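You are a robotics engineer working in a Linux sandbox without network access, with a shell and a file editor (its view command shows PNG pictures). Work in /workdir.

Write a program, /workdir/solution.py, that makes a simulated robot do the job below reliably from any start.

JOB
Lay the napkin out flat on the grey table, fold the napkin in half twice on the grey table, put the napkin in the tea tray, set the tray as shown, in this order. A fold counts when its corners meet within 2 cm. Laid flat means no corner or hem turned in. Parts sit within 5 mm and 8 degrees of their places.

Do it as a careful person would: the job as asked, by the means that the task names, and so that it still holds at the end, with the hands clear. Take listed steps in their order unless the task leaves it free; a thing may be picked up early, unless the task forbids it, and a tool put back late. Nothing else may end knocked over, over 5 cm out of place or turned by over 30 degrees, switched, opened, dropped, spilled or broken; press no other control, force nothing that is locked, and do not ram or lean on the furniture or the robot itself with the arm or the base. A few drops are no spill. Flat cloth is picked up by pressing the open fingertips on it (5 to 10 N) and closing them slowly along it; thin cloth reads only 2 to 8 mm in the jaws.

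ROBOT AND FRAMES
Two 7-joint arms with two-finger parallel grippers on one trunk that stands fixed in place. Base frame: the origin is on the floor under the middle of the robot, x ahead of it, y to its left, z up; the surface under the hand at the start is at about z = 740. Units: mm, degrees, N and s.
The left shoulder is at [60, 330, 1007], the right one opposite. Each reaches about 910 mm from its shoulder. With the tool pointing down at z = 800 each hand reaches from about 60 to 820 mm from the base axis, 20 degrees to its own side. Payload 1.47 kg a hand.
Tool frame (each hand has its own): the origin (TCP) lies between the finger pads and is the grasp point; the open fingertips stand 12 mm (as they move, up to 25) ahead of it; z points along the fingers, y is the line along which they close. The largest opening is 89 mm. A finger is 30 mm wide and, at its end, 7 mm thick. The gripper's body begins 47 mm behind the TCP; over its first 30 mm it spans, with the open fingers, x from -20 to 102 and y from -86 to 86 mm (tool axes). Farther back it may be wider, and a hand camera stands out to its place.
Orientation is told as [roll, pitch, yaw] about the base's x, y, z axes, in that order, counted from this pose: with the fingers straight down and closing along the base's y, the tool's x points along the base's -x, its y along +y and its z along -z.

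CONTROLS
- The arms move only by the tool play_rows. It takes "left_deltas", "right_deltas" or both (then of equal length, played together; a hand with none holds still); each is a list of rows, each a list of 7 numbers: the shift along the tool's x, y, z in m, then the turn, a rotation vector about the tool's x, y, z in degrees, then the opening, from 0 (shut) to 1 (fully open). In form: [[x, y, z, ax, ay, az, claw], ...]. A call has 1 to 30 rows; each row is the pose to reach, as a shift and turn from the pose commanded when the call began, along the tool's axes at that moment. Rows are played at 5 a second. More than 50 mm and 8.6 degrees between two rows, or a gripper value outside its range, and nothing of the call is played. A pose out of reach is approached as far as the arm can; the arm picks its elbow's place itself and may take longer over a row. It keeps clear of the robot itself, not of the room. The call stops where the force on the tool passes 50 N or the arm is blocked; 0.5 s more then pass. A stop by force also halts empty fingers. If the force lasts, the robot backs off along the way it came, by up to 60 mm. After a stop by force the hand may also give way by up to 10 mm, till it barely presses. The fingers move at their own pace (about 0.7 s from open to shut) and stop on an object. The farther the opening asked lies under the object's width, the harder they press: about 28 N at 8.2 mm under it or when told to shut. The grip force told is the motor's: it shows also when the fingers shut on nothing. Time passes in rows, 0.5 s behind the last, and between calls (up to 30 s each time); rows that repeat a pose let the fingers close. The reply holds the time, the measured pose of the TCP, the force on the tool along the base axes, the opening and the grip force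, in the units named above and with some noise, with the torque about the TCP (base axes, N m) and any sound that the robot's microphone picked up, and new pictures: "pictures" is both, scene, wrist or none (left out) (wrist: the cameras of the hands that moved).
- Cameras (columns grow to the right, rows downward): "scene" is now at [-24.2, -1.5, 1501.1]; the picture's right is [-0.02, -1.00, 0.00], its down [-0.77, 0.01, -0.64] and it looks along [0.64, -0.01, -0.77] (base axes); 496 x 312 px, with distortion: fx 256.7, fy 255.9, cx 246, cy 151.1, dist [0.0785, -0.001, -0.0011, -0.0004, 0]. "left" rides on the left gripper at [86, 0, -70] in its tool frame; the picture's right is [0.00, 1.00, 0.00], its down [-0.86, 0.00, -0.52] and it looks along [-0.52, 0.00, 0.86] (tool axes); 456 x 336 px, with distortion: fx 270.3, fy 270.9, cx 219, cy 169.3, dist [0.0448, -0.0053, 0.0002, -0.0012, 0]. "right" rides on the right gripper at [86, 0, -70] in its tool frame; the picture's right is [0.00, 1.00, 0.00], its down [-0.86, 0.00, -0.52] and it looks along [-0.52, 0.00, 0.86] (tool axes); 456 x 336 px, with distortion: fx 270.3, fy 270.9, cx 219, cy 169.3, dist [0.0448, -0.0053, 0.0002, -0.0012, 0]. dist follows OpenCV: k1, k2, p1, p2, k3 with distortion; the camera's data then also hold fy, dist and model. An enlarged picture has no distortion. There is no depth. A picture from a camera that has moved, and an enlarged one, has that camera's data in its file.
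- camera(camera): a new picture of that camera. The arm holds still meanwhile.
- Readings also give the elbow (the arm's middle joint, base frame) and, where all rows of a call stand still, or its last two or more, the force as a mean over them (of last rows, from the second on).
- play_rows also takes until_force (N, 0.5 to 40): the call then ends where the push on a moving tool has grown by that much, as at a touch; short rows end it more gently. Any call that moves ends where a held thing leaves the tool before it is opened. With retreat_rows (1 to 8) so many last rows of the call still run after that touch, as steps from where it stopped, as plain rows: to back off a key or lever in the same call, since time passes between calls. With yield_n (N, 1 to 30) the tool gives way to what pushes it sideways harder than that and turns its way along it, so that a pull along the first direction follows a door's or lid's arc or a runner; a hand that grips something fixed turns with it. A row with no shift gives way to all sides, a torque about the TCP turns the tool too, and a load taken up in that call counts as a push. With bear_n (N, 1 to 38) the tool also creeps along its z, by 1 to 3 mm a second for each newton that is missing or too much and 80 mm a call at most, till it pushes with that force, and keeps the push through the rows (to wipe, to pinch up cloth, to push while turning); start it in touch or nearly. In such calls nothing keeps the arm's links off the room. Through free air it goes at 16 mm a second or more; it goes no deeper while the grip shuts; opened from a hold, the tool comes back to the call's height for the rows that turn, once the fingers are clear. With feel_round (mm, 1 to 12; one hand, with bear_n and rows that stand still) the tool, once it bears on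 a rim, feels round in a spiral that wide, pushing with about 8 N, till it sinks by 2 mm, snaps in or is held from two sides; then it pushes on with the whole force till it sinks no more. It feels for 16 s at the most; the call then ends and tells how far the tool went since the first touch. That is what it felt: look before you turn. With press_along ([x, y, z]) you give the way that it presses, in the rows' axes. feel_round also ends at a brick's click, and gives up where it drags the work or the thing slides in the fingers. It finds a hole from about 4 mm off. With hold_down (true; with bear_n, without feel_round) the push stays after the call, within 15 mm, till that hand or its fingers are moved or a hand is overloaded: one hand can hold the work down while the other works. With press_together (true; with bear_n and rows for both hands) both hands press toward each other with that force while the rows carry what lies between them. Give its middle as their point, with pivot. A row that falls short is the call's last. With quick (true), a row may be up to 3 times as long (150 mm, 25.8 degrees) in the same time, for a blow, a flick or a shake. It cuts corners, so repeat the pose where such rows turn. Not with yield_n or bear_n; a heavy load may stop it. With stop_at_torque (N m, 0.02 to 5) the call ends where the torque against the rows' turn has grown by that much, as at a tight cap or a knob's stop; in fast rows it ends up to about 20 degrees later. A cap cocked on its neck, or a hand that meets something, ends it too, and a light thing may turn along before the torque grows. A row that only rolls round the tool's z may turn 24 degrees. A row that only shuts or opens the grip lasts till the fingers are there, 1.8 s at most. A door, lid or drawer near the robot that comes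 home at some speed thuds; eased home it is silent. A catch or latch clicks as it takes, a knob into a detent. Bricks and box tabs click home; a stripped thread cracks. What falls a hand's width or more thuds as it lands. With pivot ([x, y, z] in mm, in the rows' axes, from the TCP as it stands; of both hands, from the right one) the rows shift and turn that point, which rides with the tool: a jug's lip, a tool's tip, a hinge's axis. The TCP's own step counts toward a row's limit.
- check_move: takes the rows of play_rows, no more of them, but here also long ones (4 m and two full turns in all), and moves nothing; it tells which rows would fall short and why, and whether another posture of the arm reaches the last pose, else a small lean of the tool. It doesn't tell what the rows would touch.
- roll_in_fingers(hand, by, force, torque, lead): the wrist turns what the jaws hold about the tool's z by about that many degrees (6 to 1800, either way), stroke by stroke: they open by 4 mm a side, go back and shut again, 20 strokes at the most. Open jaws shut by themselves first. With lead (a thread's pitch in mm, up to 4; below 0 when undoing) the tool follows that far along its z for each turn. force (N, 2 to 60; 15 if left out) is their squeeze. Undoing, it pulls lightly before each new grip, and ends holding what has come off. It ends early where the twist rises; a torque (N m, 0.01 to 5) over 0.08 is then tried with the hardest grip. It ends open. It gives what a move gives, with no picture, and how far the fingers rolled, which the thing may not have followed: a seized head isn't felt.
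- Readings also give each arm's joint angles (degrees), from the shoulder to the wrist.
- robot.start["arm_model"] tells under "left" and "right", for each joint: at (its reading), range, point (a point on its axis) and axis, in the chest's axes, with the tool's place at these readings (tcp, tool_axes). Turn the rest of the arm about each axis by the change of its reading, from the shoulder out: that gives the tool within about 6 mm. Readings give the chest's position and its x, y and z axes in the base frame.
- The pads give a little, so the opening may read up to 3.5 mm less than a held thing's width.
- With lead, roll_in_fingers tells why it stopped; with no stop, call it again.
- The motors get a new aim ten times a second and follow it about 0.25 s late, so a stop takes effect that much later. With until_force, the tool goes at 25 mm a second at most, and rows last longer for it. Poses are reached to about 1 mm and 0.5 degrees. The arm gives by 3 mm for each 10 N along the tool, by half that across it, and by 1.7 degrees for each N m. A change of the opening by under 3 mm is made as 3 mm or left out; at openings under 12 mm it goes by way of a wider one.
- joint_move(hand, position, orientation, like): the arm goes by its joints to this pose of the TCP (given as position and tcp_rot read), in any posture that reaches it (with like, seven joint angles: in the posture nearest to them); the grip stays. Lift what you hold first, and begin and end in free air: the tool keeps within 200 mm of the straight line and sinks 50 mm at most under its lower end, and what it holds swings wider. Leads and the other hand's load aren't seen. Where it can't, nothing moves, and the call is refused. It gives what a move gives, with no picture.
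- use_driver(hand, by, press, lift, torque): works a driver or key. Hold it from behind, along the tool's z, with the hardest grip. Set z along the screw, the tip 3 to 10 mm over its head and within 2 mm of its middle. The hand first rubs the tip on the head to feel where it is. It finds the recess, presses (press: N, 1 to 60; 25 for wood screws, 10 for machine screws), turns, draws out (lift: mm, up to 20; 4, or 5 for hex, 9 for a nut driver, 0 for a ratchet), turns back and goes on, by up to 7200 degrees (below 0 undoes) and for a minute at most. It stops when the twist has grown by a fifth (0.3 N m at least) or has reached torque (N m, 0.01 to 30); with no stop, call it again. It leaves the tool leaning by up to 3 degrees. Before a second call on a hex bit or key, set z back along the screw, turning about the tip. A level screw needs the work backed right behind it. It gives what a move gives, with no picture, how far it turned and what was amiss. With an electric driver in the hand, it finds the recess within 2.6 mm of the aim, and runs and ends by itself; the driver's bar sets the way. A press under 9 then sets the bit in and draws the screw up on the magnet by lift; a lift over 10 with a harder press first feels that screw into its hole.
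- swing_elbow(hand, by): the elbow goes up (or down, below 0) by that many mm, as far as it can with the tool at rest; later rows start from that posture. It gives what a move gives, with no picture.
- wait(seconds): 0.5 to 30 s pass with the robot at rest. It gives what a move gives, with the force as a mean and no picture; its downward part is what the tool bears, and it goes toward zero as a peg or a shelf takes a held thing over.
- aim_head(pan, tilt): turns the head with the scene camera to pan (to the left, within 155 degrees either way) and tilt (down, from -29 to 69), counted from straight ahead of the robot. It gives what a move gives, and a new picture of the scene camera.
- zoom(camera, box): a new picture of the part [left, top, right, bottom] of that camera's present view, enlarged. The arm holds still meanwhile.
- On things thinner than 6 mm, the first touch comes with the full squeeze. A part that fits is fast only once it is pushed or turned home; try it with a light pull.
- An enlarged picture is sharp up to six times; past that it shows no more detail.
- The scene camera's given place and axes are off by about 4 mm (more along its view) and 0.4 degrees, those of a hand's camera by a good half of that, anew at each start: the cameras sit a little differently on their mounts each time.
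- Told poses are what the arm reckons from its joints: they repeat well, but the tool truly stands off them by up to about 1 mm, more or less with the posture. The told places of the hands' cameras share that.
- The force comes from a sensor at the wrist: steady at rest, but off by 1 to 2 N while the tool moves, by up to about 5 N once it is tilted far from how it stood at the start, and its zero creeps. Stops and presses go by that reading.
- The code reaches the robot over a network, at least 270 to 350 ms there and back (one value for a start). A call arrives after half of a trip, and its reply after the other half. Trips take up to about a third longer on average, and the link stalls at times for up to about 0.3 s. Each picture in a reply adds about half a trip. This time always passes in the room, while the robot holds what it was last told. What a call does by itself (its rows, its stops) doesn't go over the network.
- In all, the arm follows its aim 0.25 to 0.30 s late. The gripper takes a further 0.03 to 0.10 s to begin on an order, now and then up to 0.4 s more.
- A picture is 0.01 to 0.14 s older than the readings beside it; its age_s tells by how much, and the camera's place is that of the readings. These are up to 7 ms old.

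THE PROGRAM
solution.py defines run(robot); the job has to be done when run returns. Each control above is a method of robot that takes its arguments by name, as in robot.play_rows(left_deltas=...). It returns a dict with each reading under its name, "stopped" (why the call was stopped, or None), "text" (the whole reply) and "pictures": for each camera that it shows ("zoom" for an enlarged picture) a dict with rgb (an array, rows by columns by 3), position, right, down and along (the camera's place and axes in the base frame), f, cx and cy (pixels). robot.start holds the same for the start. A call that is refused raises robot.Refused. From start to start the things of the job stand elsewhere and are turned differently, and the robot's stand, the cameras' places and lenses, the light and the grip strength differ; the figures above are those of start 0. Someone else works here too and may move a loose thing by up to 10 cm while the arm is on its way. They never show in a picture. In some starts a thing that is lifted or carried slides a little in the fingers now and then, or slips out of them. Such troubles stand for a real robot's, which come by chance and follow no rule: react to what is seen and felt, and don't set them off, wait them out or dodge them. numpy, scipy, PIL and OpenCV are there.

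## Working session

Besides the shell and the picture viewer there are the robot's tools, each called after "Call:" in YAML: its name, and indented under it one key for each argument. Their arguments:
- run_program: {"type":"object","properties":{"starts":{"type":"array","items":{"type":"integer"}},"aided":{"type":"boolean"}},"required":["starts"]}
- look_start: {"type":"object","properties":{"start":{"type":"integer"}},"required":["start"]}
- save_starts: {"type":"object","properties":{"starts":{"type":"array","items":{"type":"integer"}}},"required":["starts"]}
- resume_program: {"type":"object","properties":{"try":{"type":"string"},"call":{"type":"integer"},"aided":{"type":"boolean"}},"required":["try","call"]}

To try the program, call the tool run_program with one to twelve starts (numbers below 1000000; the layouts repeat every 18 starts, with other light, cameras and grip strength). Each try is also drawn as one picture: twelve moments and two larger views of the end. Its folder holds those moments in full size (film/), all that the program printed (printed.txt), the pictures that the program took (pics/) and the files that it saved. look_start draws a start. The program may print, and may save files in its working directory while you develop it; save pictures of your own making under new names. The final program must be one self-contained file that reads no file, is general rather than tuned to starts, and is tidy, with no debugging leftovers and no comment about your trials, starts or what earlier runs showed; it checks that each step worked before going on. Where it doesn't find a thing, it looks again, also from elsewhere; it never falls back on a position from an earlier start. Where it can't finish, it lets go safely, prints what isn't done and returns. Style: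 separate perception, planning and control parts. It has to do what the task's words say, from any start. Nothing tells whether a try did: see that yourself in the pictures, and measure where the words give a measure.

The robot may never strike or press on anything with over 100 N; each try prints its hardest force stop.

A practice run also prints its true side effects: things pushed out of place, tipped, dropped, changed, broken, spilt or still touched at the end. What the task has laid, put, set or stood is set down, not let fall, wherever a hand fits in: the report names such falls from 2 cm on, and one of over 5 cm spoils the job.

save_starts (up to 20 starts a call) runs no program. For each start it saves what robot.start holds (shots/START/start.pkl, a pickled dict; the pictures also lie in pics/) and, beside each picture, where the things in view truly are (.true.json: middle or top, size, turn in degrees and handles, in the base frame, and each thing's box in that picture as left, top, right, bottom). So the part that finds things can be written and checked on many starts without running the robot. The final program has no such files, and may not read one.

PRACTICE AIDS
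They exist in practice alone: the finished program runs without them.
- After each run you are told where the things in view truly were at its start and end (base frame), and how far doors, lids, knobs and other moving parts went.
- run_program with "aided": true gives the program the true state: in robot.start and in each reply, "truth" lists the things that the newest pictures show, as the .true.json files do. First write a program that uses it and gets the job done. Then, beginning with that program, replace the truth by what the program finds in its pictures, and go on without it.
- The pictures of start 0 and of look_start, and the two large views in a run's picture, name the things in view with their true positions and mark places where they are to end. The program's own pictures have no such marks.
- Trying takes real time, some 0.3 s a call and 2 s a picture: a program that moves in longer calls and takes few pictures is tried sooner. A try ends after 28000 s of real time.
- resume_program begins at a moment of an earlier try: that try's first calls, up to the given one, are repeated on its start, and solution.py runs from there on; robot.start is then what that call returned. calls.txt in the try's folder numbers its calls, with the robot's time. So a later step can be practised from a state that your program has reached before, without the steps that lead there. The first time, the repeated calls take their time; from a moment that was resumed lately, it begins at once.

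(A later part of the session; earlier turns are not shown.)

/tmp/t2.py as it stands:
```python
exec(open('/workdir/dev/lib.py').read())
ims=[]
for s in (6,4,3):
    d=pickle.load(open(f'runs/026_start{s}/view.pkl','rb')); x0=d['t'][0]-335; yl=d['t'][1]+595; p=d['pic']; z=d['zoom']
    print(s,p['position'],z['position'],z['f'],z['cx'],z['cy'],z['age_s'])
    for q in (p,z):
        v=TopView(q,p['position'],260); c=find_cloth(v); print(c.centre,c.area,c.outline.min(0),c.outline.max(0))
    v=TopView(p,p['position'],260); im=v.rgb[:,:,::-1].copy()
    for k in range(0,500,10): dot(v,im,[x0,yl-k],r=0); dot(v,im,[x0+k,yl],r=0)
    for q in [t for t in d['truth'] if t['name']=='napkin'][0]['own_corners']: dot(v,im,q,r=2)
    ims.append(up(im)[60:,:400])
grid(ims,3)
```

```bash
cd /workdir && cat src/40_control.py src/50_napkin_steps.py
```

```text
# ----------------------------------------------------------------------------
# Control
# ----------------------------------------------------------------------------

PARKED = {hand: tcp_at([400, 420 * side, 1030], 0, opening=FULL_OPEN) for hand, side in SIDE.items()}


class Arms:
    """Moves the hands along poses and keeps the robot's latest readings."""

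    def __init__(self, robot):
        self.robot = robot
        self.readings = dict(robot.start)
        self.camera_error = {hand: np.zeros(2) for hand in HANDS}  # along the picture's right and down
        self.opening = {hand: 0.0 if self.readings[hand + "_grip_force"] > 10 else self.width(hand) for hand in HANDS}

    def note(self, reply):
        self.readings.update(reply)
        return reply

    def width(self, hand):
        return self.readings[hand + "_gripper_width"]

    def force(self, hand):
        return np.array(self.readings[hand + "_ft_force"])

    def measured(self, hand):
        """Where the hand stands, its opening being the one last asked for."""
        axes = Rotation.from_euler("xyz", self.readings[hand + "_tcp_rot"], degrees=True).as_matrix()
        heading, lean = heading_and_lean(axes @ np.diag([-1.0, 1.0, -1.0]))
        position = np.array(self.readings[hand + "_position"], float)
        return tcp_at(position, wrap(heading, azimuth(position - SHOULDER[hand])), lean, self.opening[hand])

    def pose(self, hand):
        """Where the hand was told to stand: it gives way to the force on it."""
        pose, force = self.measured(hand), self.force(hand)
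        if np.linalg.norm(force) < 2.5:
            return pose
        axes = axes_of(pose)
        return shifted(pose, -axes @ (axes.T @ force * [0.15, 0.15, 0.3]))

    def move(self, ways, step=45.0, turn=8.0, **options):
        """Takes each named hand through its list of poses, the hands in step with each other."""
        now = {hand: self.pose(hand) for hand in ways}
        rows = {hand: [] for hand in ways}
        for goals in zip(*ways.values()):
            goals = {hand: np.array(goal, float) for hand, goal in zip(ways, goals)}
            count = 1
            for hand, goal in goals.items():
                goal[3] = wrap(goal[3], azimuth(goal[:3] - SHOULDER[hand]))
                change = goal - now[hand]
                count = max(count, np.linalg.norm(change[:3]) / step, np.linalg.norm(change[3:6]) / turn)
            for hand, goal in goals.items():
                rows[hand] += list(np.linspace(now[hand], goal, int(np.ceil(count)) + 1)[1:])
            now = goals
        return self.play(rows, **options)

    def go(self, hand, *poses, **options):
        return self.move({hand: poses}, **options)

    def play(self, rows, **options):
        count = len(next(iter(rows.values())))
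        base = {hand: self.pose(hand) for hand in HANDS}
        if min(gap_between(*(rows[h][k] if h in rows else base[h] for h in HANDS)) for k in range(count)) < 0:
            raise Failed("the hands would meet")
        for first in range(0, count, 30):
            deltas = {}
            for hand in rows:
                part = rows[hand][first:first + 30]
                deltas[hand + "_deltas"] = [self.row(base[hand], pose) for pose in part]
                base[hand], self.opening[hand] = part[-1], part[-1][6]
            reply = self.note(self.robot.play_rows(**deltas, **options))
            if reply["stopped"] and "left the tool" in reply["stopped"]:
                raise Slipped("what was held has slipped out")
            if reply["stopped"]:
                if "until_force" not in options:
                    raise Failed("a move was stopped: " + reply["stopped"])
                break
        return reply

    @staticmethod
    def row(base, pose):
        back = axes_of(base).T
        turn = Rotation.from_matrix(back @ axes_of(pose)).as_rotvec(degrees=True)
        return np.r_[back @ (pose[:3] - base[:3]) / 1000, turn, np.clip(pose[6] / FULL_OPEN, 0, 1)].tolist()

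    def swing(self, hand, pose):
        """Goes through free air to the pose, ending in the arm's plain elbow-up posture."""
        out = azimuth(pose[:3] - SHOULDER[hand])
        side = SIDE[hand]
        angles = Rotation.from_matrix(axes_of(pose) @ np.diag([-1.0, 1.0, -1.0])).as_euler("xyz", degrees=True)
        self.note(self.robot.joint_move(hand=hand, position=pose[:3].tolist(), orientation=angles.tolist(),
                                        like=[-side * out, 0, 0, 100, 0, 70, side * wrap(pose[3] - out)]))
        if abs(self.opening[hand] - pose[6]) > 1:
            self.go(hand, pose, pose, pose)

    def park(self, hand):
        if distance(self.pose(hand)[:3], PARKED[hand][:3]) > 20:
            self.go(hand, PARKED[hand])

    def rise(self, hands, by):
        """Lifts the hands straight up, whether or not they lose hold of something on the way."""
        poses = {hand: shifted(self.pose(hand), [0, 0, by]) for hand in hands}
        for _ in range(3):
            with suppress(Slipped):
                return self.move({hand: [pose] for hand, pose in poses.items()})

    def creep(self, hand, pose):
        """Goes slowly to the pose. Tells whether the tool met something on the way and stopped there."""
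        return bool(self.go(hand, pose, step=2.5, until_force=3.0)["stopped"])

    def picture(self, hand):
        picture = self.note(self.robot.camera(camera=hand))["pictures"][hand]
        error = self.camera_error[hand] @ [picture["right"], picture["down"]]
        return {**picture, "position": picture["position"] - error}

    def calibrate(self, hand, pictures, places):
        """Learns how the camera sits from where one thing is seen in two pictures with different headings."""
        first, second = (np.array([picture["right"][:2], picture["down"][:2]]) for picture in pictures)
        error = np.linalg.solve((first - second).T, places[0] - places[1])
        if np.linalg.norm(error) > 9:
            raise Failed("a thing has moved between two pictures")
        self.camera_error[hand] += error


# ----------------------------------------------------------------------------
# Steps: the napkin
# ----------------------------------------------------------------------------

VIEW_HEIGHT = 440.0
PINCH_OPENING = 50.0
OVERHANG = 24.0                        # of a hem that is to be taken by its faces
BITE = 14.0                            # how far the fingers reach over that hem
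FROM_CORNER = {"left": 88.0, "right": 34.0}  # where the hands hold the pack's open edge
SLANT = {"left": -22.0, "right": 32.0}       # and how they come in at it


class NapkinWork:
    """Spreads, folds and stows the napkin."""

    def __init__(self, arms):
        self.arms = arms
        self.room = None                # the free part of the table
        self.cloth = self.sheet = None  # the napkin as last seen

    def find(self):
        """Looks over the table, from one place after another, for the napkin and the room round it."""
        self.arms.swing("right", PARKED["right"])
        for place in ((470, 280), (600, 340), (400, 200), (560, 100)):
            self.arms.swing("left", camera_at(over_table(place, 520), 0))
            picture = self.arms.picture("left")
            cloth = find_cloth(TopView(picture, picture["position"], 420, fingers=True))
            self.room = self.room or (cloth and find_room(cloth))
            if cloth and self.room:
                return self.look(cloth.centre)
        raise Failed("the napkin is not to be seen on the table")

    def look(self, centre, heading=0.0):
        """Looks down on the napkin with the left hand's camera."""
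        self.arms.park("right")
        for _ in range(3):
            self.arms.swing("left", camera_at(over_table(centre - 55 * unit(heading), VIEW_HEIGHT), heading))
            picture = self.arms.picture("left")
            self.cloth = find_cloth(TopView(picture, picture["position"], 380, fingers=True))
            if self.cloth is None or self.cloth.whole or distance(self.cloth.centre, centre) < 15:
                break
            centre = self.cloth.centre
        if self.cloth is None:
            raise Failed("the napkin is not where it was expected")
        self.sheet = Sheet(self.cloth)

    def calibrate(self):
        """Sees the napkin with the hand turned two ways: the difference tells how the camera sits."""
        pictures, places = [], []
        for heading in (-75, 0):
            self.look(self.sheet.centre, heading)
            pictures.append(self.cloth.view.picture)
            places.append(self.cloth.centre)
        self.arms.calibrate("left", pictures, places)
        self.look(self.sheet.centre)

    def slide(self, starts, goals, opening):
        """Presses the fingertips on the cloth and draws it over the table."""
        def tips(hand, grip, height):
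            lean = lean_to_reach(hand, over_table(grip.place, 0))
            return tips_at(over_table(grip.place, height), grip.heading, lean, opening)

        self.arms.move({h: [tips(h, starts[h], 110), tips(h, starts[h], 8)] for h in starts})
        self.arms.move({h: [tips(h, starts[h], 3)] * 4 + [tips(h, goals[h], 3)] * 2 for h in starts},
                       step=18, turn=5, bear_n=4)
        self.arms.rise(starts, 90)

    def drag(self, start, goal, opening=80.0):
        self.slide({"left": start}, {"left": goal}, opening)
        turn = Rotation.from_euler("z", goal.heading - start.heading, degrees=True).as_matrix()[:2, :2]
        self.look(goal.place + turn @ (self.cloth.centre - start.place))

    def drag_hem(self, _):
        self.drag(hem_middle(self.cloth), Grip(np.array([self.room.near + 200, self.room.right + 25]), 90))

    def drag_corner(self, direction):
        """Draws a corner as far as there is room: what is turned under behind it rolls out."""
        self.drag(Grip(corner_towards(self.cloth, self.room, direction), 90),
                  Grip(room_corner(self.room, direction), 90), 20)

    def stretch(self, direction):
        """Holds a corner down with the right hand and draws the opposite one away, to pull pleats out."""
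        held, drawn = (corner_towards(self.cloth, self.room, d) for d in (direction, direction + 180))
        slack = np.clip(NAPKIN * np.sqrt(2) - 76 - distance(held, drawn), 0, 120)
        goal = within(self.room._replace(far=np.inf), drawn + (slack + 12) * unit(azimuth(drawn - held)), 15)
        self.slide({"left": Grip(drawn, 90), "right": Grip(held, 90)},
                   {"left": Grip(goal, 90), "right": Grip(held, 90)}, 20)
        self.look(self.cloth.centre)

    def flatten(self):
        """Opens the heap by one of its hems, then drags and stretches it until it lies as a whole square."""
        moves = [(self.drag_corner, 45), (self.drag_corner, -135), (self.stretch, -135),
                 (self.drag_corner, 135), (self.drag_corner, -45), (self.stretch, -45)]
        for count, (move, direction) in enumerate([(self.drag_hem, None)] + moves * 3):
            slack = max(11, count + 4)
            if is_open(self.sheet, slack) and not ready_to_fold(self.sheet, self.room):
                self.drag(*tow(self.sheet, folding_place(self.room)))
            if is_open(self.sheet, slack) and ready_to_fold(self.sheet, self.room):
                return
            move(direction)
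        raise Failed("the napkin does not come flat")

    def work_fingers(self, grips, start, end):
        """Presses the fingertips on the cloth, takes them slowly from one opening to the other and lifts a little."""
        def tips(hand, height, opening):
            return opened(tips_at(over_table(grips[hand].place, height), grips[hand].heading, opening=start), opening)

        self.arms.move({h: [tips(h, 12, start)] for h in grips})
        openings = [start] * 7 + list(np.linspace(start, end, 13)) + [end] * 2
        with suppress(Slipped):
            self.arms.move({h: [tips(h, 5, opening) for opening in openings] for h in grips}, bear_n=10)
        self.arms.rise(grips, 30)

    def unevenness(self, grips):
        """How much the two halves of the pinched napkin differ in length, at the worse end."""
        if min(map(self.arms.width, HANDS)) < 0.7:
            return np.inf
        lengths = [overlength(self.arms.picture(hand), grips[hand].place, self.sheet, -side * self.sheet.normals[1])
                   for hand, side in SIDE.items()]
        return np.inf if None in lengths else max(np.abs(lengths))

    def pinch_middle(self):
        """Pinches both ends of the middle line; where a fingertip has slipped, smooths the cloth and starts again."""
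        for allowed in (7, 8, 10, 12, 14):
            grips = middle_line(self.sheet)
            self.arms.move({h: [tips_at(over_table(grip.place, 130), grip.heading, opening=PINCH_OPENING)]
                            for h, grip in grips.items()})
            self.work_fingers(grips, PINCH_OPENING, 0)
            if self.unevenness(grips) < allowed:
                return grips
            self.work_fingers(grips, 0, PINCH_OPENING)
            self.arms.rise(HANDS, 80)
            self.look(self.sheet.centre)
        raise Failed("the napkin could not be pinched at its middle")

    def fold_once(self):
        """Lifts the flat napkin by its middle line and lays it down doubled, its hems towards the robot."""
        grips = self.pinch_middle()
        half = distance(grips["left"].place, grips["right"].place) / 2
        start = np.array([max(self.room.near, 330), folding_place(self.room)[1]])

        def pose(hand, centre, height, turn, back):
            point = over_table(centre + SIDE[hand] * half * unit(turn + 90), height)
            return pinch_at(point, turn + 90 * SIDE[hand], lean_back(hand, point, back))

        path = ((0, 150, 0), (25, 128, 5), (80, 92, 10), (130, 52, 12), (170, 24, 15), (195, 10, 18))
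        ways = {hand: [pose(hand, self.sheet.centre, 150, self.sheet.angle, 0)]
                + [pose(hand, start + [run, 0], height, 0, back) for run, height, back in path] for hand in HANDS}
        self.arms.move(ways, step=20, turn=4)
        release = ((0, 0, 12), (4, 0, 24), (14, 1, 28), (34, 10, 28), (40, 35, 28), (10, 110, 40))
        self.arms.move({h: [opened(shifted(ways[h][-1], [on, 0, up]), opening) for on, up, opening in release]
                        for h in HANDS}, step=20)
        self.look(start + [150, 0])
        if not has_size(self.sheet, NAPKIN / 2, NAPKIN):
            raise Failed("the first fold is not true")

    def measure_left_edge(self):
        edge = find_edge(self.cloth.view, self.cloth.centre, self.cloth.mask, "left")
        if edge and abs(edge(self.room.near + 110) - self.room.left) < 12:
            self.room = self.room._replace(left=edge(self.room.near + 110))

    def scoop(self, place):
        """Takes the hem that overhangs the table's left edge by its faces, the fingertips meeting at the place."""
        def pose(out, height, lean, opening):
            return pinch_at(over_table(place + [0, out], height), 0, (0, lean), opening)

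        self.arms.go("left", pose(20, 130, -50, 64), pose(30, 3, -65, 64), pose(0, 1, -65, 64))
        self.arms.go("left", *[pose(0, 1, -65, opening) for opening in (64, 64, 40, 20, 8, 0, 0, 0)], step=12)
        if self.arms.width("left") < 0.7:
            raise Failed("the overhanging hem is not in the fingers")

    def fold_again(self):
        """Slides the strip's left end over the table's edge, takes it by its faces and lays it on the other end."""
        self.measure_left_edge()
        length, left_end = self.sheet.size[1], self.room.left + OVERHANG
        for _ in range(3):
            start = self.sheet.corners[2:].mean(0) + (length - 50) * self.sheet.normals[1]
            self.drag(Grip(start, 90 + self.sheet.angle), Grip(np.array([self.room.near + 100, left_end - 50]), 90))
            right_end, along = self.sheet.corners[2:].mean(0) - 8 * self.sheet.normals[0], self.sheet.normals[1]
            if abs(right_end[1] + length - left_end) < 6 and abs(self.sheet.angle) < 2.5:
                break

        def pose(run, height, lean, opening=0.0):
            return pinch_at(over_table(right_end + run * along, height), self.sheet.angle, lean * along, opening)

        start = left_end - BITE - right_end[1]
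        end = length - start
        self.scoop(right_end + start * along)
        path = ((.02, 20, -55), (.15, 50, -30), (.35, 75, 0), (.6, 75, 20), (.85, 45, 40), (1, 20, 50))
        self.arms.go("left", *[pose(start + share * (end - start), height, lean) for share, height, lean in path], step=20)
        self.arms.go("left", pose(end, 20, 50, 20), pose(end, 20, 50, 20), pose(end - 30, 40, 50, 20),
                     pose(end - 40, 120, 30, 40), step=15)
        self.look(right_end + [0, NAPKIN / 4])
        if not has_size(self.sheet, NAPKIN / 2, NAPKIN / 2):
            raise Failed("the second fold is not true")

    def lift_pack(self):
        """Turns the pack's open edge over the table's edge and takes all its layers there."""
        turn, (depth, width) = -SLANT["left"], self.sheet.size
        place = np.array([self.room.near + 140, self.room.left + OVERHANG])
        centre = place - (FROM_CORNER["left"] - width / 2) * unit(turn) - depth / 2 * unit(turn + 90)
        self.drag(Grip(self.sheet.centre, 90 + self.sheet.angle), Grip(centre, turn))
        place -= [0, BITE]
        self.scoop(place)
        self.arms.go("left", pinch_at(over_table(place, 25), 0, (0, -60)),
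                     pinch_at(over_table(place - [0, 40], 100), 0, (-turn / 2, -30)),
                     carrying(over_table(place - [0, 80], 175), 0, -turn, 0), step=30)

    def hand_over(self):
        """Passes the hanging pack to the right hand, which takes it next to its four corners."""
        corner = np.array([self.room.near + 150, self.room.right + 110])
        left, right = (carrying(over_table(corner + [0, FROM_CORNER[hand]], height), 90, SLANT[hand], 0)
                       for hand, height in zip(HANDS, (175, 165)))
        back = -axes_of(right)[:, 2]
        self.arms.go("left", left, step=30)
        self.arms.swing("right", opened(shifted(right, 70 * back + [0, -120, 0]), 80))
        self.arms.go("right", opened(shifted(right, 55 * back), 80),
                     *[opened(right, opening) for opening in (80, 60, 40, 20, 8, 0, 0, 0)], step=20)
        if self.arms.width("right") < 0.7:
            raise Failed("the right hand has missed the napkin")
        back = -axes_of(left)[:, 2]
        self.arms.go("left", *[opened(shifted(left, away * back + [0, aside, 0]), 30)
                               for away, aside in ((0, 0), (0, 0), (45, 5), (70, 130))], step=25)

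    def lay_in(self, tray):
        """Draws the pack in over the tray's rim and lays it down in the middle of its compartment."""
        heading = (tray.row + 90) % 180 - 90
        end = tray.bed - (NAPKIN / 4 - FROM_CORNER["right"]) * unit(heading) + 52 * unit(heading + 90)

        def pose(before, height, tilt, opening=0.0):
            point = over_table(end - before * unit(heading + 90), height)
            return opened(carrying(point, heading, SLANT["right"], -tilt), opening)

        self.arms.go("right", shifted(self.arms.pose("right"), [0, -30, 55]), pose(160, 220, 0), step=30)
        self.arms.go("right", pose(175, 160, 10), pose(120, 115, 22), pose(55, 62, 35), pose(0, 26, 42), step=20)
        self.arms.go("right", pose(0, 26, 42, 22), pose(0, 26, 42, 22), pose(-25, 46, 42, 22), pose(-35, 120, 30, 40), step=15)
```

```bash
cd /workdir && cat src/24_tea_set.py src/32_tea_plan.py
```

```text
# ----------------------------------------------------------------------------
# Perception: the tea set
#
# Colours are taken relative to the table's grey, which removes the camera's cast.
# ----------------------------------------------------------------------------

def ramp(values, low, high):
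    return np.clip((values - low) / (high - low), 0, 1).astype(np.float32)


def redness(colours):
    return ramp(colours[..., 1] - colours[..., 2], 0.2, 0.55)


def is_copper(colours):
    return (colours[..., 1] > 0.36) & (colours[..., 2] > 0.31) & (colours[..., 1] - colours[..., 2] < 0.3)


def red_edges(colours, scale):
    return ramp(np.hypot(*np.gradient(cv2.GaussianBlur(redness(colours), (0, 0), 1.0 / scale), scale)), 0, 0.22)


def green_lines(colours, scale):
    warmth = cv2.GaussianBlur(colours[..., 1].astype(np.float32), (0, 0), 1.0 / scale)
    dip = cv2.morphologyEx(warmth, cv2.MORPH_BLACKHAT, disc(7 / scale))
    return ramp(dip, 0.012, 0.04 if scale > 0.7 else 0.08) * (warmth < 0.07)


def brass_lines(colours, scale):
    return ramp(cv2.morphologyEx(colours[..., 0].astype(np.float32), cv2.MORPH_TOPHAT, disc(4 / scale)), 0.08, 0.3)


# A round thing, the circle by which it is found, and the usual height of that circle over the table.
Kind = namedtuple("Kind", "name radius height level lines")
SAUCER = Kind("saucer", 28.8, 13.5, 17.0, red_edges)
BEAKER = Kind("beaker", 23.3, 50.0, 57.0, green_lines)
CADDY = Kind("caddy", 22.0, 60.0, 65.0, None)
WIDE_RING = Kind("wide ring", 32.4, 2.0, TRAY_FLOOR + 2, brass_lines)
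SMALL_RING = Kind("small ring", 25.4, 2.0, TRAY_FLOOR + 2, brass_lines)


class Part(namedtuple("Part", "centre axis", defaults=[(0.0, 0.0, 1.0)])):
    @property
    def place(self):
        return self.centre[:2]

    @property
    def tilt(self):
        return float(np.degrees(np.arccos(np.clip(self.axis[2], -1, 1))))


def table_grey(picture, near):
    """The table's colour in a picture that shows more bare table than anything else."""
    view = TopView(picture, picture["position"], 350, 3.0, fingers=True)
    return np.median(view.tones[view.seen & (view.x > near + 5)], axis=0)


def find_circles(picture, grey, kind, around, reach, least=0.55):
    """The centres of the things of that kind within reach of a place, the nearest first."""
    scale = 0.4 if reach < 80 else 1.0
    view = TopView(picture, around, reach + kind.radius + 5, scale, TABLE + kind.level, fingers=reach > 80)
    half = int((kind.radius + 4) / scale)
    steps = np.arange(-half, half + 1) * scale
    kernel = np.exp(-0.5 * (np.hypot(*np.meshgrid(steps, steps)) - kind.radius) ** 2)
    match = cv2.filter2D(kind.lines(view.tones - grey, scale) * view.seen, -1, kernel / kernel.sum())
    match[np.hypot(view.x - around[0], view.y - around[1]) > reach] = 0
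    centres = []
    while match.max() > least:
        top = match >= 0.97 * match.max()
        best = view.place(np.unravel_index(match.argmax(), match.shape)[::-1])
        away = np.hypot(view.x - best[0], view.y - best[1])
        centres.append(view.places(top & (away < 3)).mean(0))
        match[away < 1.6 * kind.radius] = 0
    return sorted(centres, key=lambda centre: distance(centre, around))


def find_copper(picture, grey, near):
    """The middle of the largest copper thing on the table, in a list of one or none."""
    view = TopView(picture, picture["position"], 450, 1.5, TABLE + 35, fingers=True)
    mask = is_copper(view.tones - grey) & view.seen & (view.x > near + 25)
    return [view.places(piece).mean(0) for piece in blobs(grown(grown(mask, -2), 3), 150)[:1]]


class Tray(namedtuple("Tray", "centre row")):
    """The tray's middle, and the direction of the row of rings: the rings lie to the left of it."""

    def place(self, along, leftward):
        return self.centre + along * unit(self.row) + leftward * unit(self.row + 90)

    def ring(self, k):
        return self.place(74.0 * k, 107.0)

    @property
    def bed(self):
        """The middle of the napkin's compartment."""
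        return self.place(0, -50.0)


def outline_contrast(picture, colours, points, gap):
    """How clearly a warm thing ends along the outline of the points, from 0 to 1."""
    hull = cv2.convexHull(project(picture, points).astype(np.float32))[:, 0]
    sides = np.roll(hull, -1, 0) - hull
    lengths = np.linalg.norm(sides, axis=1)
    outward = sides[:, ::-1] * [1, -1] / lengths[:, None]
    pixels = hull + np.multiply.outer(np.linspace(0.05, 0.95, 10), sides)
    step = sample(colours, pixels - gap * outward) - sample(colours, pixels + gap * outward)
    return np.average(np.tanh(3 * (step[..., 1] + step[..., 2]) + abs(step[..., 0])).mean(0), weights=lengths)


def fit_outline(pictures, shape, guesses):
    """The pose at which the points shape(pose) outline a warm thing resting on the table or the board. Or None."""
    def misfit(pose, images, gap):
        points = shape(pose)
        afloat = max(abs(points[:, 2].min() - TABLE - 4) - 6, 0)
        return 0.01 * afloat - np.mean([outline_contrast(*pair, points, gap) for pair in zip(pictures, images)])

    for gap, keep in ((8.0, 3), (4.0, 2), (1.5, 1)):
        images = [cv2.GaussianBlur(tones(picture["rgb"]), (0, 0), gap / 2) for picture in pictures]
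        steps = np.eye(len(guesses[0]) + 1)[:, 1:] * 1.5 * gap
        fits = sorted((optimize.minimize(misfit, guess, (images, gap), "Nelder-Mead",
                                         options=dict(initial_simplex=guess + steps, xatol=gap / 15, fatol=1))
                       for guess in guesses), key=lambda fit: fit.fun)[:keep]
        guesses = [fit.x for fit in fits]
    return guesses[0] if fits[0].fun < -0.45 else None


def find_tray(picture, grey, near):
    """The tray in a picture that shows most of it, or None."""
    def shape(pose):
        corners = [Tray(pose[:2], pose[2]).place(*corner) for corner in np.array(TRAY_SIZE) / 2 * CORNERS]
        return np.array([over_table(corner, height) for corner in corners for height in (8, 17)])

    view = TopView(picture, picture["position"], 450, 1.5, TABLE + 15, fingers=True)
    colours = view.tones - grey
    wood = (colours[..., 1] > 0.22) & (colours[..., 1] < 0.42) & (colours[..., 0] < -0.25) & (view.x > near + 10)
    pieces = blobs(grown(grown(wood & view.seen, -2), 4), 6000)
    if not pieces:
        return None
    centre, _, angle = cv2.minAreaRect(view.places(pieces[0]).astype(np.float32))
    pose = fit_outline([picture], shape, [np.r_[centre, angle + turn] for turn in (0, 90)])
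    if pose is None:
        return None
    trays = [Tray(pose[:2], (pose[2] + 90) % 180 + turn) for turn in (-90, 90)]
    return max(trays, key=lambda tray: sum(len(find_circles(picture, grey, kind, tray.ring(k), 12, 0.4))
                                           for k, kind in ((-1, WIDE_RING), (0, SMALL_RING), (1, WIDE_RING))))


def ground_heights(picture, grey, places):
    """How high the bare table, the pale board or the dark tray stands at each place."""
    colours = sample(tones(picture["rgb"]), project(picture, np.insert(places, 2, TABLE + 9, axis=-1))) - grey
    return 9.0 * (colours[..., 1] > 0.1) + 9.0 * (colours[..., 1] > 0.25)


def cylinder_points(centre, axis, heights, angles, towards=(1.0, 0.1, 0.01)):
    """Points on the caddy's wall; the angles count round its axis from the given direction."""
    side = np.cross(axis, towards)
    side /= np.linalg.norm(side)
    rim = CADDY.radius * unit(np.asarray(angles)).T @ [np.cross(side, axis), side]
    return centre + np.multiply.outer(heights, axis)[:, None] + rim


def find_caddy(pictures, around):
    """The caddy as a Part, its axis pointing to the lid, from pictures taken at different places. Or None."""
    def shape(pose):
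        axis = leaning(pose[3:]).apply([0, 0, 1])
        return cylinder_points(pose[:3], axis, [-29.3, 29.3], np.arange(0, 360, 15.0)).reshape(-1, 3)

    leans = [(0, 0)] + [80 * unit(turn) for turn in (0, 45, 90, 135)]
    pose = fit_outline(pictures, shape, [np.r_[over_table(around, 32), lean] for lean in leans])
    if pose is None:
        return None
    centre, axis = pose[:3], leaning(pose[3:]).apply([0, 0, 1])
    if abs(axis[2]) > 0.7:
        return Part(centre, axis * np.sign(axis[2]))
    return Part(centre, max((axis, -axis), key=lambda way: sum(groove_depth(p, centre, way) for p in pictures)))


def groove_depth(picture, centre, axis):
    """How dark a line runs round the caddy where the lid's edge would be if the axis pointed to the lid."""
    wall = cylinder_points(centre, axis, np.arange(6, 24, 0.5), np.arange(-45, 46, 3.0), picture["position"] - centre)
    light = sample(tones(picture["rgb"])[..., 0], project(picture, wall)).mean(1)
    return (np.minimum(light[:-10], light[10:]) - light[5:-5]).max()
# ----------------------------------------------------------------------------
# Planning: the tea set
# ----------------------------------------------------------------------------

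def strain(pose):
    """By how much a pose of the right hand lies outside the arm's easy range."""
    return max(abs(arm_span("right", pose) - 435) - 165, 0)


def headings_at(place):
    """The headings that the right hand can take at a place, the most natural first."""
    return azimuth(place - SHOULDER["right"][:2]) + np.array(sorted(range(-130, 131, 10), key=abs))


def view_from_above(place):
    poses = [camera_at(over_table(place, 250), heading) for heading in headings_at(place)]
    return min(poses, key=strain)


def holding(kind, place, height, heading, lean):
    """The hand round an upright part, its fingertips at that height and leaning forward by lean."""
    tips = over_table(place + 12 * np.tan(np.radians(lean)) * unit(heading), height)
    return tips_at(tips, heading, lean * unit(heading), 2 * kind.radius)


def grasp_heading(kind, place, lean, others, ground):
    """The heading that keeps the fingers off the other parts, with even ground under both."""
    def cost(heading):
        ahead, across = unit(heading), unit(heading + 90)
        reach = np.multiply.outer(np.linspace(-1, 1, 15) * (kind.radius + 36), across)
        crowding = sum(max(58 - np.linalg.norm(place + reach - other, axis=1).min(), 0) for other in others)
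        tips = [place + side * (kind.radius + 11) * across + np.outer([-14, 0, 14], ahead) for side in (-1, 1)]
        under = ground(np.array(tips)).max(1) * (kind is SAUCER)
        return crowding + np.ptp(under) + 0.3 * under.max() + strain(holding(kind, place, 10, heading, lean))

    return min(headings_at(place), key=cost)
```

```bash
cd /workdir && cat src/52_tray_steps.py dev/hooks.py dev/e1.py dev/e_tray.py dev/mk.sh dev/logs.sh dev/at.py dev/lib.py
```

```text
# ----------------------------------------------------------------------------
# Steps: the tea set
# ----------------------------------------------------------------------------

SETTING = ((SAUCER, 1), (SAUCER, -1), (BEAKER, 1), (BEAKER, -1), (CADDY, 0))  # parts and their rings, in order
STANDS_ON = {SAUCER: WIDE_RING, BEAKER: SAUCER._replace(level=TRAY_FLOOR + SAUCER.height), CADDY: SMALL_RING}
GRIP_HEIGHT = 32.0   # of the fingertips over the table, on a beaker or the caddy
CARRY_HEIGHT = 80.0  # of a carried part's foot
ON_PLACE = 2.6       # how far off its place a part may be seen


class TrayWork:
    """Finds the tray and sets the parts on it, with the right hand."""

    def __init__(self, arms, room):
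        self.arms, self.room = arms, room
        self.grey = self.tray = None
        self.parts = {}                  # for each kind, where such parts were last seen
        self.goals = {}                  # for each part and ring, the place measured for it

    def picture(self):
        return self.arms.picture("right")

    def survey(self, wanted, name):
        """Looks over the table, from one place after another, until wanted gives something."""
        near = self.room.near
        for y in (-300, -520, -80, 140):
            self.arms.swing("right", camera_at(over_table([near + 140, y], 520), azimuth([300, y + 300]) * 0.8))
            picture = self.picture()
            self.grey = table_grey(picture, near) if self.grey is None else self.grey
            self.tray = find_tray(picture, self.grey, near) or self.tray
            self.parts = {kind: [place for place in find_circles(picture, self.grey, kind, picture["position"][:2], 420)
                                 if place[0] > near] for kind in (SAUCER, BEAKER)}
            self.parts[CADDY] = find_copper(picture, self.grey, near)
            found = wanted()
            if found:
                return found
        raise Failed(f"no {name} is to be seen")

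    def find_tray(self):
        self.tray = None
        return self.survey(lambda: self.tray, "tray")

    def loose(self, kind, ring):
        """The parts of that kind that are not on another ring, the nearest to this one first."""
        taken = [self.tray.ring(k) for other, k in SETTING[:SETTING.index((kind, ring))] if other is kind]
        return sorted((place for place in self.parts[kind] if all(distance(place, t) > 20 for t in taken)),
                      key=lambda place: distance(place, self.tray.ring(ring)))

    def calibrate(self):
        """Sees the small ring with the hand turned two ways: the difference tells how the camera sits."""
        ring, pictures, places = self.find_tray().ring(0), [], []
        for turn in (-25, 65):
            self.arms.go("right", camera_at(over_table(ring, 250), headings_at(ring)[0] + turn))
            pictures.append(self.picture())
            places += find_circles(pictures[-1], self.grey, SMALL_RING, ring, 15)[:1]
        if len(places) < 2:
            raise Failed("the small ring is not where the tray was seen")
        self.arms.calibrate("right", pictures, places)

    def locate(self, kind, place):
        """Looks closely at the part near a place. Gives the part and the picture from above it."""
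        for _ in range(2):
            pose = view_from_above(place)
            self.arms.go("right", pose)
            picture = self.picture()
            if kind is CADDY:
                self.arms.go("right", tcp_at(over_table(place, 140), pose[3], pose[4:6] * 0.1 + lean_to_reach(
                    "right", over_table(place, 120)), FULL_OPEN))
                part = find_caddy([picture, self.picture()], place)
            else:
                part = next(map(Part, find_circles(picture, self.grey, kind, place, 45)), None)
            if part is None:
                break
            if distance(part.place, place) < 20:
                return part, picture
            place = part.place
        raise Failed(f"the {kind.name} is not where it was seen")

    def shut_on(self, kind, pose):
        width = 2 * kind.radius
        self.arms.go("right", *[opened(pose, width + change) for change in (8, 3, -2, -9, -9, -9)])
        if not -5 < self.arms.width("right") - width < 4:
            raise Failed(f"the {kind.name} is not in the fingers")

    def pick(self, kind, place, heading, lean, play):
        """Takes an upright part. Gives the most by which its foot may lie under the fingertips."""
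        def above(height):
            return opened(holding(kind, place, height, heading, lean), 2 * kind.radius + play)

        self.arms.go("right", above(110), above(24 if kind is SAUCER else 74))
        met = self.arms.creep("right", above(-8 if kind is SAUCER else GRIP_HEIGHT))
        pose = self.arms.pose("right")
        if kind is SAUCER and met and pose[2] < above(10)[2]:
            pose = shifted(self.arms.measured("right"), [0, 0, 1.5 + play / 4])
        elif met:
            raise Failed(f"a finger met something beside the {kind.name}")
        self.shut_on(kind, pose)
        return pose[2] - above(0)[2]

    def set_down(self, kind, pose):
        """Lowers the held part towards the pose until it rests, and lets go of it."""
        if not self.arms.creep("right", pose):
            raise Failed(f"the {kind.name} met no ground")
        pose = self.arms.measured("right")
        self.arms.go("right", *[opened(pose, 2 * kind.radius + change) for change in (-2, 3, 9, 9)])
        back = -55 * axes_of(pose)[:, 2] if np.hypot(*pose[4:6]) > 25 else np.zeros(3)
        pose = opened(shifted(pose, back), 2 * kind.radius + 9)
        self.arms.go("right", pose, shifted(pose, [0, 0, TABLE + 130 - pose[2]]), step=25)

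    def stand_up(self, caddy):
        """Takes the fallen caddy from its lid's side and stands it on the free table. Tells where."""
        def grasp(point, heading, lean, opening):
            return tcp_at(point - 12 * tool_axes(heading, lean * unit(heading))[:, 2], heading, lean * unit(heading), opening)

        heading, lean, width = azimuth(caddy.axis), -min(caddy.tilt, 30), 2 * CADDY.radius
        point = caddy.centre + 6 * caddy.axis
        pose = grasp(point, heading, lean, width + 18)
        back = -axes_of(pose)[:, 2]
        self.arms.go("right", shifted(pose, 45 * back + [0, 0, 70]), shifted(pose, 45 * back))
        if self.arms.creep("right", pose):
            raise Failed("a finger met something beside the caddy")
        self.shut_on(CADDY, pose)
        spot = np.array([self.room.near + 150, max(self.room.right + 60, 40)])
        facing, lifted = headings_at(spot)[0], grasp(point + [0, 0, 70], heading, lean, width - 9)
        high, low, down = (grasp(over_table(spot, height), facing, lean + caddy.tilt, width - 9) for height in (100, 48, 24))
        self.arms.go("right", lifted, high, low, step=35, turn=6)
        self.set_down(CADDY, down)
        return spot

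    def aim(self, kind, ring):
        """Looks down on the ring, or the saucer, that the part is to stand on. Tells its middle."""
        for _ in range(2):
            place = self.tray.ring(ring)
            pose = view_from_above(place)
            self.arms.go("right", shifted(pose, [*-25 * unit(pose[3]), 0]))
            for centre in find_circles(self.picture(), self.grey, STANDS_ON[kind], place, 30, 0.45):
                return centre
            self.find_tray()
        raise Failed(f"the place for the {kind.name} is not to be seen")

    def carry(self, kind, part, picture, ring, goal):
        """Takes an upright part to the goal on its ring and sets it down. Tells the goal as last seen."""
        facing = (self.tray.row + 90) % 180 - 90
        lean = 1.15 * np.linalg.norm(lean_to_reach("right", over_table(goal, CARRY_HEIGHT + GRIP_HEIGHT)))
        if distance(part.place, goal) < 20:
            heading, play = facing, 10
        else:
            others = [place for places in self.parts.values() for place in places if distance(place, part.place) > 35]
            ground = partial(ground_heights, picture, self.grey)
            heading, play = grasp_heading(kind, part.place, lean, others, ground), 16
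        depth = self.pick(kind, part.place, heading, lean, play)

        def held(place, foot, heading=facing):
            return opened(holding(kind, place, foot + depth, heading, lean), 2 * kind.radius - 9)

        self.arms.go("right", held(part.place, CARRY_HEIGHT, heading), held(goal, CARRY_HEIGHT), step=35, turn=7)
        if not find_circles(self.picture(), self.grey, STANDS_ON[kind], goal, 7, 0.35):
            goal = self.aim(kind, ring)
        self.arms.go("right", held(goal, CARRY_HEIGHT), held(goal, 22), step=30)
        self.set_down(kind, held(goal, -14))
        return goal

    def set_part(self, kind, ring):
        """Brings a part to its ring, and corrects it until it is seen to sit there."""
        place = self.survey(lambda: self.loose(kind, ring), kind.name)[0]
        goal = self.goals.get((kind, ring)) if distance(place, self.tray.ring(ring)) < 25 else None
        goal = self.aim(kind, ring) if goal is None else goal
        for _ in range(5):
            self.goals[kind, ring] = goal
            part, picture = self.locate(kind, place)
            if part.tilt > 8:
                place = self.stand_up(part)
            elif distance(part.place, goal) < ON_PLACE:
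                return
            else:
                place = goal = self.carry(kind, part, picture, ring, goal)
        raise Failed(f"the {kind.name} does not sit in its place")
# ---- development hooks ----
import pickle,time
np.set_printoptions(precision=1,suppress=True,linewidth=200)
LOG=open('log.txt','a')
def log(*a): print(*a,file=LOG,flush=True)
_note=Arms.note
def note(s,r):
    s.n=getattr(s,'n',0)+1
    if r.get('stopped') and 'as much as was asked' not in r['stopped']: log('STOPPED',s.n,r['stopped'])
    for l in r['text'].split('\n'):
        if 'reach' in l or 'sound' in l or 'heard' in l: log('NOTE',s.n,l[:170])
    return _note(s,r)
Arms.note=note
def truth(a,name): return [t for t in a.readings.get('truth',[]) if t['name']==name]
def tc(a):
    t=truth(a,'napkin'); return np.array(t[0]['own_corners']) if t else np.zeros((4,3))
def rel(a,tag):
    t=truth(a,'napkin')
    log(tag,'n',getattr(a,'n',0),'t',a.readings['time'],*([(tc(a)-[0,0,740]).astype(int).tolist(),t[0]['lies_open'],t[0]['top_z']] if t else []),'w',a.width('left'),a.width('right'))
def show(a,h,tag=''):
    st=a.readings; log(tag,h,'n',getattr(a,'n',0),a.measured(h),'F',st[h+'_ft_force'],'w',a.width(h),'j',np.round(st[h+'_joint angles']).astype(int).tolist())
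_look=NapkinWork.look
def look(s,*a,**k):
    _look(s,*a,**k); rel(s.arms,'look'); S=s.sheet; c=s.cloth
    log('sheet',S.centre,S.size,round(S.angle,1),round(S.worst_gap,1),c.whole,S.white_side)
    pickle.dump(dict(pic=c.view.picture,truth=s.arms.readings.get('truth')),open(f'look_{s.arms.n:03d}.pkl','wb'))
NapkinWork.look=look
def after(cls,name):
    f=getattr(cls,name)
    def g(s,*a,**k):
        r=f(s,*a,**k); rel(s.arms,name+(' '+str(r) if isinstance(r,(bool,np.bool_)) else '')); return r
    setattr(cls,name,g)
def true_lane(a):
    ys=[t['centre'][1]+(175 if t['name'] in('cup board',) else 168 if t['name']=='tea tray' else 30) for t in a.readings['truth'] if 'centre' in t and t['name'] not in('napkin','tea tray leaflet')]
    return max(max(ys)+28+147,70)
def guarded(f):
    def run(robot):
        import traceback
        try: f(robot)
        except Exception: log(traceback.format_exc()[-600:]); print('EXC')
    return run
def start_no():
    import os
    return int(os.getcwd().split('start')[-1])
def gaps(a,tag=''):
    C=tc(a); D=np.linalg.norm(C[:,None]-C[None],axis=2)
    if D.max()<100: log('GAPS'+tag,round(D.max(),1),(C-C[C[:,2].argmin()]).astype(int).tolist()); return
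    D[np.eye(4)>0]=999; o=np.argsort(-C[:,1]); lo=[i for i in (0,3)]
    log('GAPS'+tag,D.min(1)[[o[0],o[-1]]],[(C[i]-C[D[i].argmin()]).astype(int).tolist() for i in lo])
def true_room(a):
    T=truth(a,'grey table')[0]['top']; near=T[0]-339.5
    return Room(near,min(near+385,850),true_lane(a)-147,T[1]+600)
def parts(a):
    T=a.readings.get('truth',[]); tr=[t for t in T if t['name']=='tea tray' and 'centre' in t]
    return [(t['name'].split()[-1][0],[int(v) for v in t['centre']],t['tilt']) for t in T if t['name'] in('red saucer','green tea beaker','copper tea caddy')]
def traced(cls,name,fmt=lambda r:''):
    f=getattr(cls,name)
    def g(s,*a,**k):
        r=f(s,*a,**k); log(name,'n',s.arms.n,'t',s.arms.readings['time'],*[x.name for x in a if isinstance(x,Kind)],fmt(r),'w',s.arms.width('right')); return r
    setattr(cls,name,g)
traced(TrayWork,'locate',lambda r:f'{r[0].centre} {r[0].tilt:.0f}')
traced(TrayWork,'pick',lambda r:round(r,1)); traced(TrayWork,'carry',str); traced(TrayWork,'stand_up'); traced(TrayWork,'set_part'); traced(TrayWork,'survey',str)
_pic=Arms.picture
def pic(s,c):
    p=_pic(s,c); pickle.dump(dict(pic=p,truth=s.readings.get('truth')),open(f'pic_{s.n:03d}.pkl','wb')); return p
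Arms.picture=pic
for m in ('scoop','lift_pack','hand_over','lay_in'): after(NapkinWork,m)
_ov=overlength
OV=[]
def overlength(p,place,sheet,inward):
    r=_ov(p,place,sheet,inward); OV.append(r); return r
_un=NapkinWork.unevenness
def true_asym(s,grips):
    C=tc(s.arms); out=[]
    for h in HANDS:
        q=s.arms.measured(h)[:2]; c=C[np.argsort(np.linalg.norm(C[:,:2]-q,axis=1))[:2]]; d=(c[:,:2]-q)@s.sheet.normals[0]
        out.append(d.sum()+(np.sign(d)*(c[:,2]-741)*0.3).sum())
    return np.array(out)
def un(s,grips):
    OV.clear(); r=_un(s,grips); T=true_asym(s,grips)
    log('ASYM',s.arms.n,'true',T.round(),'seen',[o if o is None else round(o) for o in OV],'w',s.arms.width('left'),s.arms.width('right')); return r
NapkinWork.unevenness=un
BY_TRUTH=True
@guarded
def run(robot):
    global PINCH_OPENING
    PINCH_OPENING=[50,64][start_no()//18%2]
    a=Arms(robot); w=NapkinWork(a); w.find(); log('room',np.round(w.room),np.round(true_room(a)))
    w.flatten(); C=tc(a); log('FLAT',np.round(np.linalg.norm(C-np.roll(C,-1,0),axis=1)),C[:,2]-740)
    w.calibrate(); log('cal',a.camera_error['left'],w.sheet.centre-tc(a).mean(0)[:2])
    try: w.fold_once()
    finally: gaps(a,'1')
    try: w.fold_again()
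    finally: gaps(a,'2')
    log('left edge',w.room.left-true_room(a).left)
    a.park('left'); t=TrayWork(a,w.room); tray=t.find_tray(); a.park('right')
    w.lift_pack(); w.hand_over(); w.lay_in(tray); a.park('left')
    a.go('right',camera_at(over_table(tray.bed-[30,0],300),0)); p=a.picture('right'); rel(a,'stowed'); gaps(a,'3'); log('off',np.array(truth(a,'napkin')[0]['centre'][:2])-tray.bed)
    pickle.dump(dict(pic=p,truth=a.readings.get('truth')),open(f'look_{a.n:03d}.pkl','wb'))
@guarded
def run(robot):
    a=Arms(robot); room=true_room(a); a.swing('left',PARKED['left']); w=TrayWork(a,room)
    w.calibrate(); log('cal',w.camera_error)
    for kind,k in SETTING:
        for i in range(3):
            try: w.set_part(kind,k); break
            except Failed as e:
                log('FAIL',a.n,e); a.go('right',opened(a.pose('right'),80)); a.rise(['right'],90)
    w.find_tray()
    tr=[t for t in a.readings['truth'] if t['name']=='tea tray' and 'centre' in t][0]; T=Tray(np.array(tr['centre'][:2]),tr['yaw']+90)
    log('END',[(n,round(min(distance(c[:2],T.ring(k)) for k in (-1,0,1)),1),c[2],t) for n,c,t in parts(a)])
#!/bin/bash
cd /workdir; cat src/*.py dev/hooks.py dev/e1.py > solution.py; python3 -m py_compile solution.py; date
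#!/bin/bash
# logs.sh RUN pattern [width]
cd /workdir; for d in $(ls -d runs/$1* | sort -t t -k3 -n); do echo "== ${d##*start}"; grep -E "$2" $d/log.txt | cut -c1-${3:-150} | sed 's/, /,/g'; done
exec(open('/workdir/dev/lib.py').read())
import re
# at.py cols scale RUN:START:TAG[:back] ...   the look before a log tag
ims=[];L=[]
for a in sys.argv[3:]:
    r,s,tag,*b=a.split(':'); d=f'/workdir/runs/{r}_start{s}'; t=open(d+'/log.txt').read(); t=t[:t.index('\n'+tag)] if tag!='END' else t
    fs=sorted(glob.glob(d+'/look_*.pkl')); n=int(re.findall(r'look n (\d+)',t)[-1]) if tag!='END' else int(fs[-1][-7:-4]); f=fs[fs.index(d+f'/look_{n:03d}.pkl')-int(b[0] if b else 0)]
    D=pickle.load(open(f,'rb')); p=D['pic']; T=[t for t in D['truth'] or [] if t['name']=='napkin']; sc=float(sys.argv[2])
    c=T[0]['centre'] if T else find_cloth(TopView(p,p['position'],380,fingers=True)).centre
    v=TopView(p,c,190,sc); im=up(v.rgb[:,:,::-1].copy())
    for k,q in enumerate(T[0]['own_corners'] if T else []):
        u=(len(im)-1-v.pixel(q[:2])[::-1]).round().astype(int).tolist(); cv2.circle(im,u,3,(0,0,255),1); cv2.putText(im,f'{k}:{int(q[2]-740)}',(u[0]+5,u[1]),0,0.35,(255,0,0),1)
    ims.append(im); L.append(f'{s} {tag} {f[-7:-4]}')
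grid(ims,int(sys.argv[1]),L)
import glob,pickle,sys,os
exec(''.join(open(f).read() for f in sorted(glob.glob('/workdir/src/*.py'))))
np.set_printoptions(precision=1,suppress=True,linewidth=200)
def up(im): return np.ascontiguousarray(np.swapaxes(im,0,1)[::-1,::-1])
def dot(view,im,p,col=(0,0,255),r=3,th=1): cv2.circle(im,tuple(np.round(view.pixel(p[:2])).astype(int).tolist()),r,col,th)
def grid(ims,cols,labels=None,out='/workdir/tmp/a.png'):
    ims=[i.copy() for i in ims]
    for i,l in zip(ims,labels or []): cv2.putText(i,l,(3,13),0,0.45,(0,0,0),3); cv2.putText(i,l,(3,13),0,0.45,(0,255,255),1)
    while len(ims)%cols: ims.append(ims[0]*0)
    cv2.imwrite(out,np.vstack([np.hstack(ims[i:i+cols]) for i in range(0,len(ims),cols)]))
```

```bash
cd /workdir && grep -n "def lift_pack" -A75 runs/041_start68/solution.py | head -130; cat tmp/t2.py tmp/t3.py
```

```text
exec(open('/workdir/dev/lib.py').read())
def blunt(S,outline):
    out=[]
    for k in range(4):
        c=S.corners[k]; u=(c-outline)@S.normals[[k,(k+1)%4]].T
        ends=[]
        for i in (0,1):
            on=(u[:,1-i]>32)&(u[:,1-i]<75)&(u[:,i]<28)
            ends.append(np.median(u[on,i]) if on.any() else 30)
        out.append(((u.sum(1)).min()-sum(ends))/2**.5)
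    return np.array(out)
R=[]
for f in sorted(glob.glob('/workdir/runs/0[34][492]_*/look_*.pkl')):
    D=pickle.load(open(f,'rb')); T=[t for t in D.get('truth') or [] if t['name']=='napkin']
    if not T or T[0]['lies_open']<0.9: continue
    p=D['pic']; c=find_cloth(TopView(p,p['position'],380,fingers=True)); S=Sheet(c); C=np.array(T[0]['own_corners'])
    if S.worst_gap>13 or S.size.min()<278: continue
    d=np.linalg.norm(S.corners[:,None]-C[None,:,:2],axis=2).min(1)
    R.append((round(d.max()),round(blunt(S,c.outline).max(),1),round(S.worst_gap,1),f[15:-4].replace('start','').replace('/look',''),int(C[:,2].max()-740)))
R.sort(); print(len(R)); print([r for r in R if r[0]>15]); print(sorted([r for r in R if r[0]<=15],key=lambda r:-r[1])[:12])
exec(open('/workdir/dev/lib.py').read())
def ov(picture, place, sheet, inward, lanes):
    view = TopView(picture, place, 200)
    runs = np.arange(45.0, 170.0)
    yellow = yellowness(view.tones); ends=[]
    for way in (1,-1):
        places = place + np.multiply.outer(lanes, inward)[:, None] + np.multiply.outer(way*runs, sheet.normals[0])
        y=view.at(yellow,places); seen=view.at(view.seen*1.0,places)>0.5
        cloth=ndimage.binary_closing(np.pad(y>np.percentile(y[:,:50],70)/2,((0,0),(20,20))),np.ones((1,13)))[:,20:-20]
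        first=cloth.argmax(1); last=[f+np.argmin(r[f:]) for f,r in zip(first,cloth)]
        ends.append([runs[l] if s[l+2 if l<122 else l] else np.nan for l,s in zip(last,seen)])
    return np.subtract(*ends)+HEM_STRIPE * {0: 1, 2: -1}.get(sheet.white_side, 0)
rows=[]
for d in sorted(glob.glob('/workdir/runs/042*')):
    looks=sorted(int(f[-7:-4]) for f in glob.glob(d+'/look_*.pkl')); pics=sorted(int(f[-7:-4]) for f in glob.glob(d+'/pic_*.pkl'))
    for n in pics:
        if n+1 in pics:
            k=max(l for l in looks if l<n); p=pickle.load(open(d+f'/look_{k:03d}.pkl','rb'))['pic']; S=Sheet(find_cloth(TopView(p,p['position'],380,fingers=True))); g=middle_line(S); r=''
            for h,m in zip(HANDS,(n,n+1)):
                D=pickle.load(open(d+f'/pic_{m:03d}.pkl','rb')); C=np.array([t for t in D['truth'] if t['name']=='napkin'][0]['own_corners'])
                q=g[h].place; c=C[np.argsort(np.linalg.norm(C[:,:2]-q,axis=1))[:2]]; dd=(c[:,:2]-q)@S.normals[0]
                r+=f" T{dd.sum()+(np.sign(dd)*(c[:,2]-741)*0.3).sum():4.0f} "+' '.join(f'{v:3.0f}' for v in ov(D['pic'],q,S,-SIDE[h]*S.normals[1],np.arange(0.,70,12)))+' |'
            print(d[-3:],r)
```

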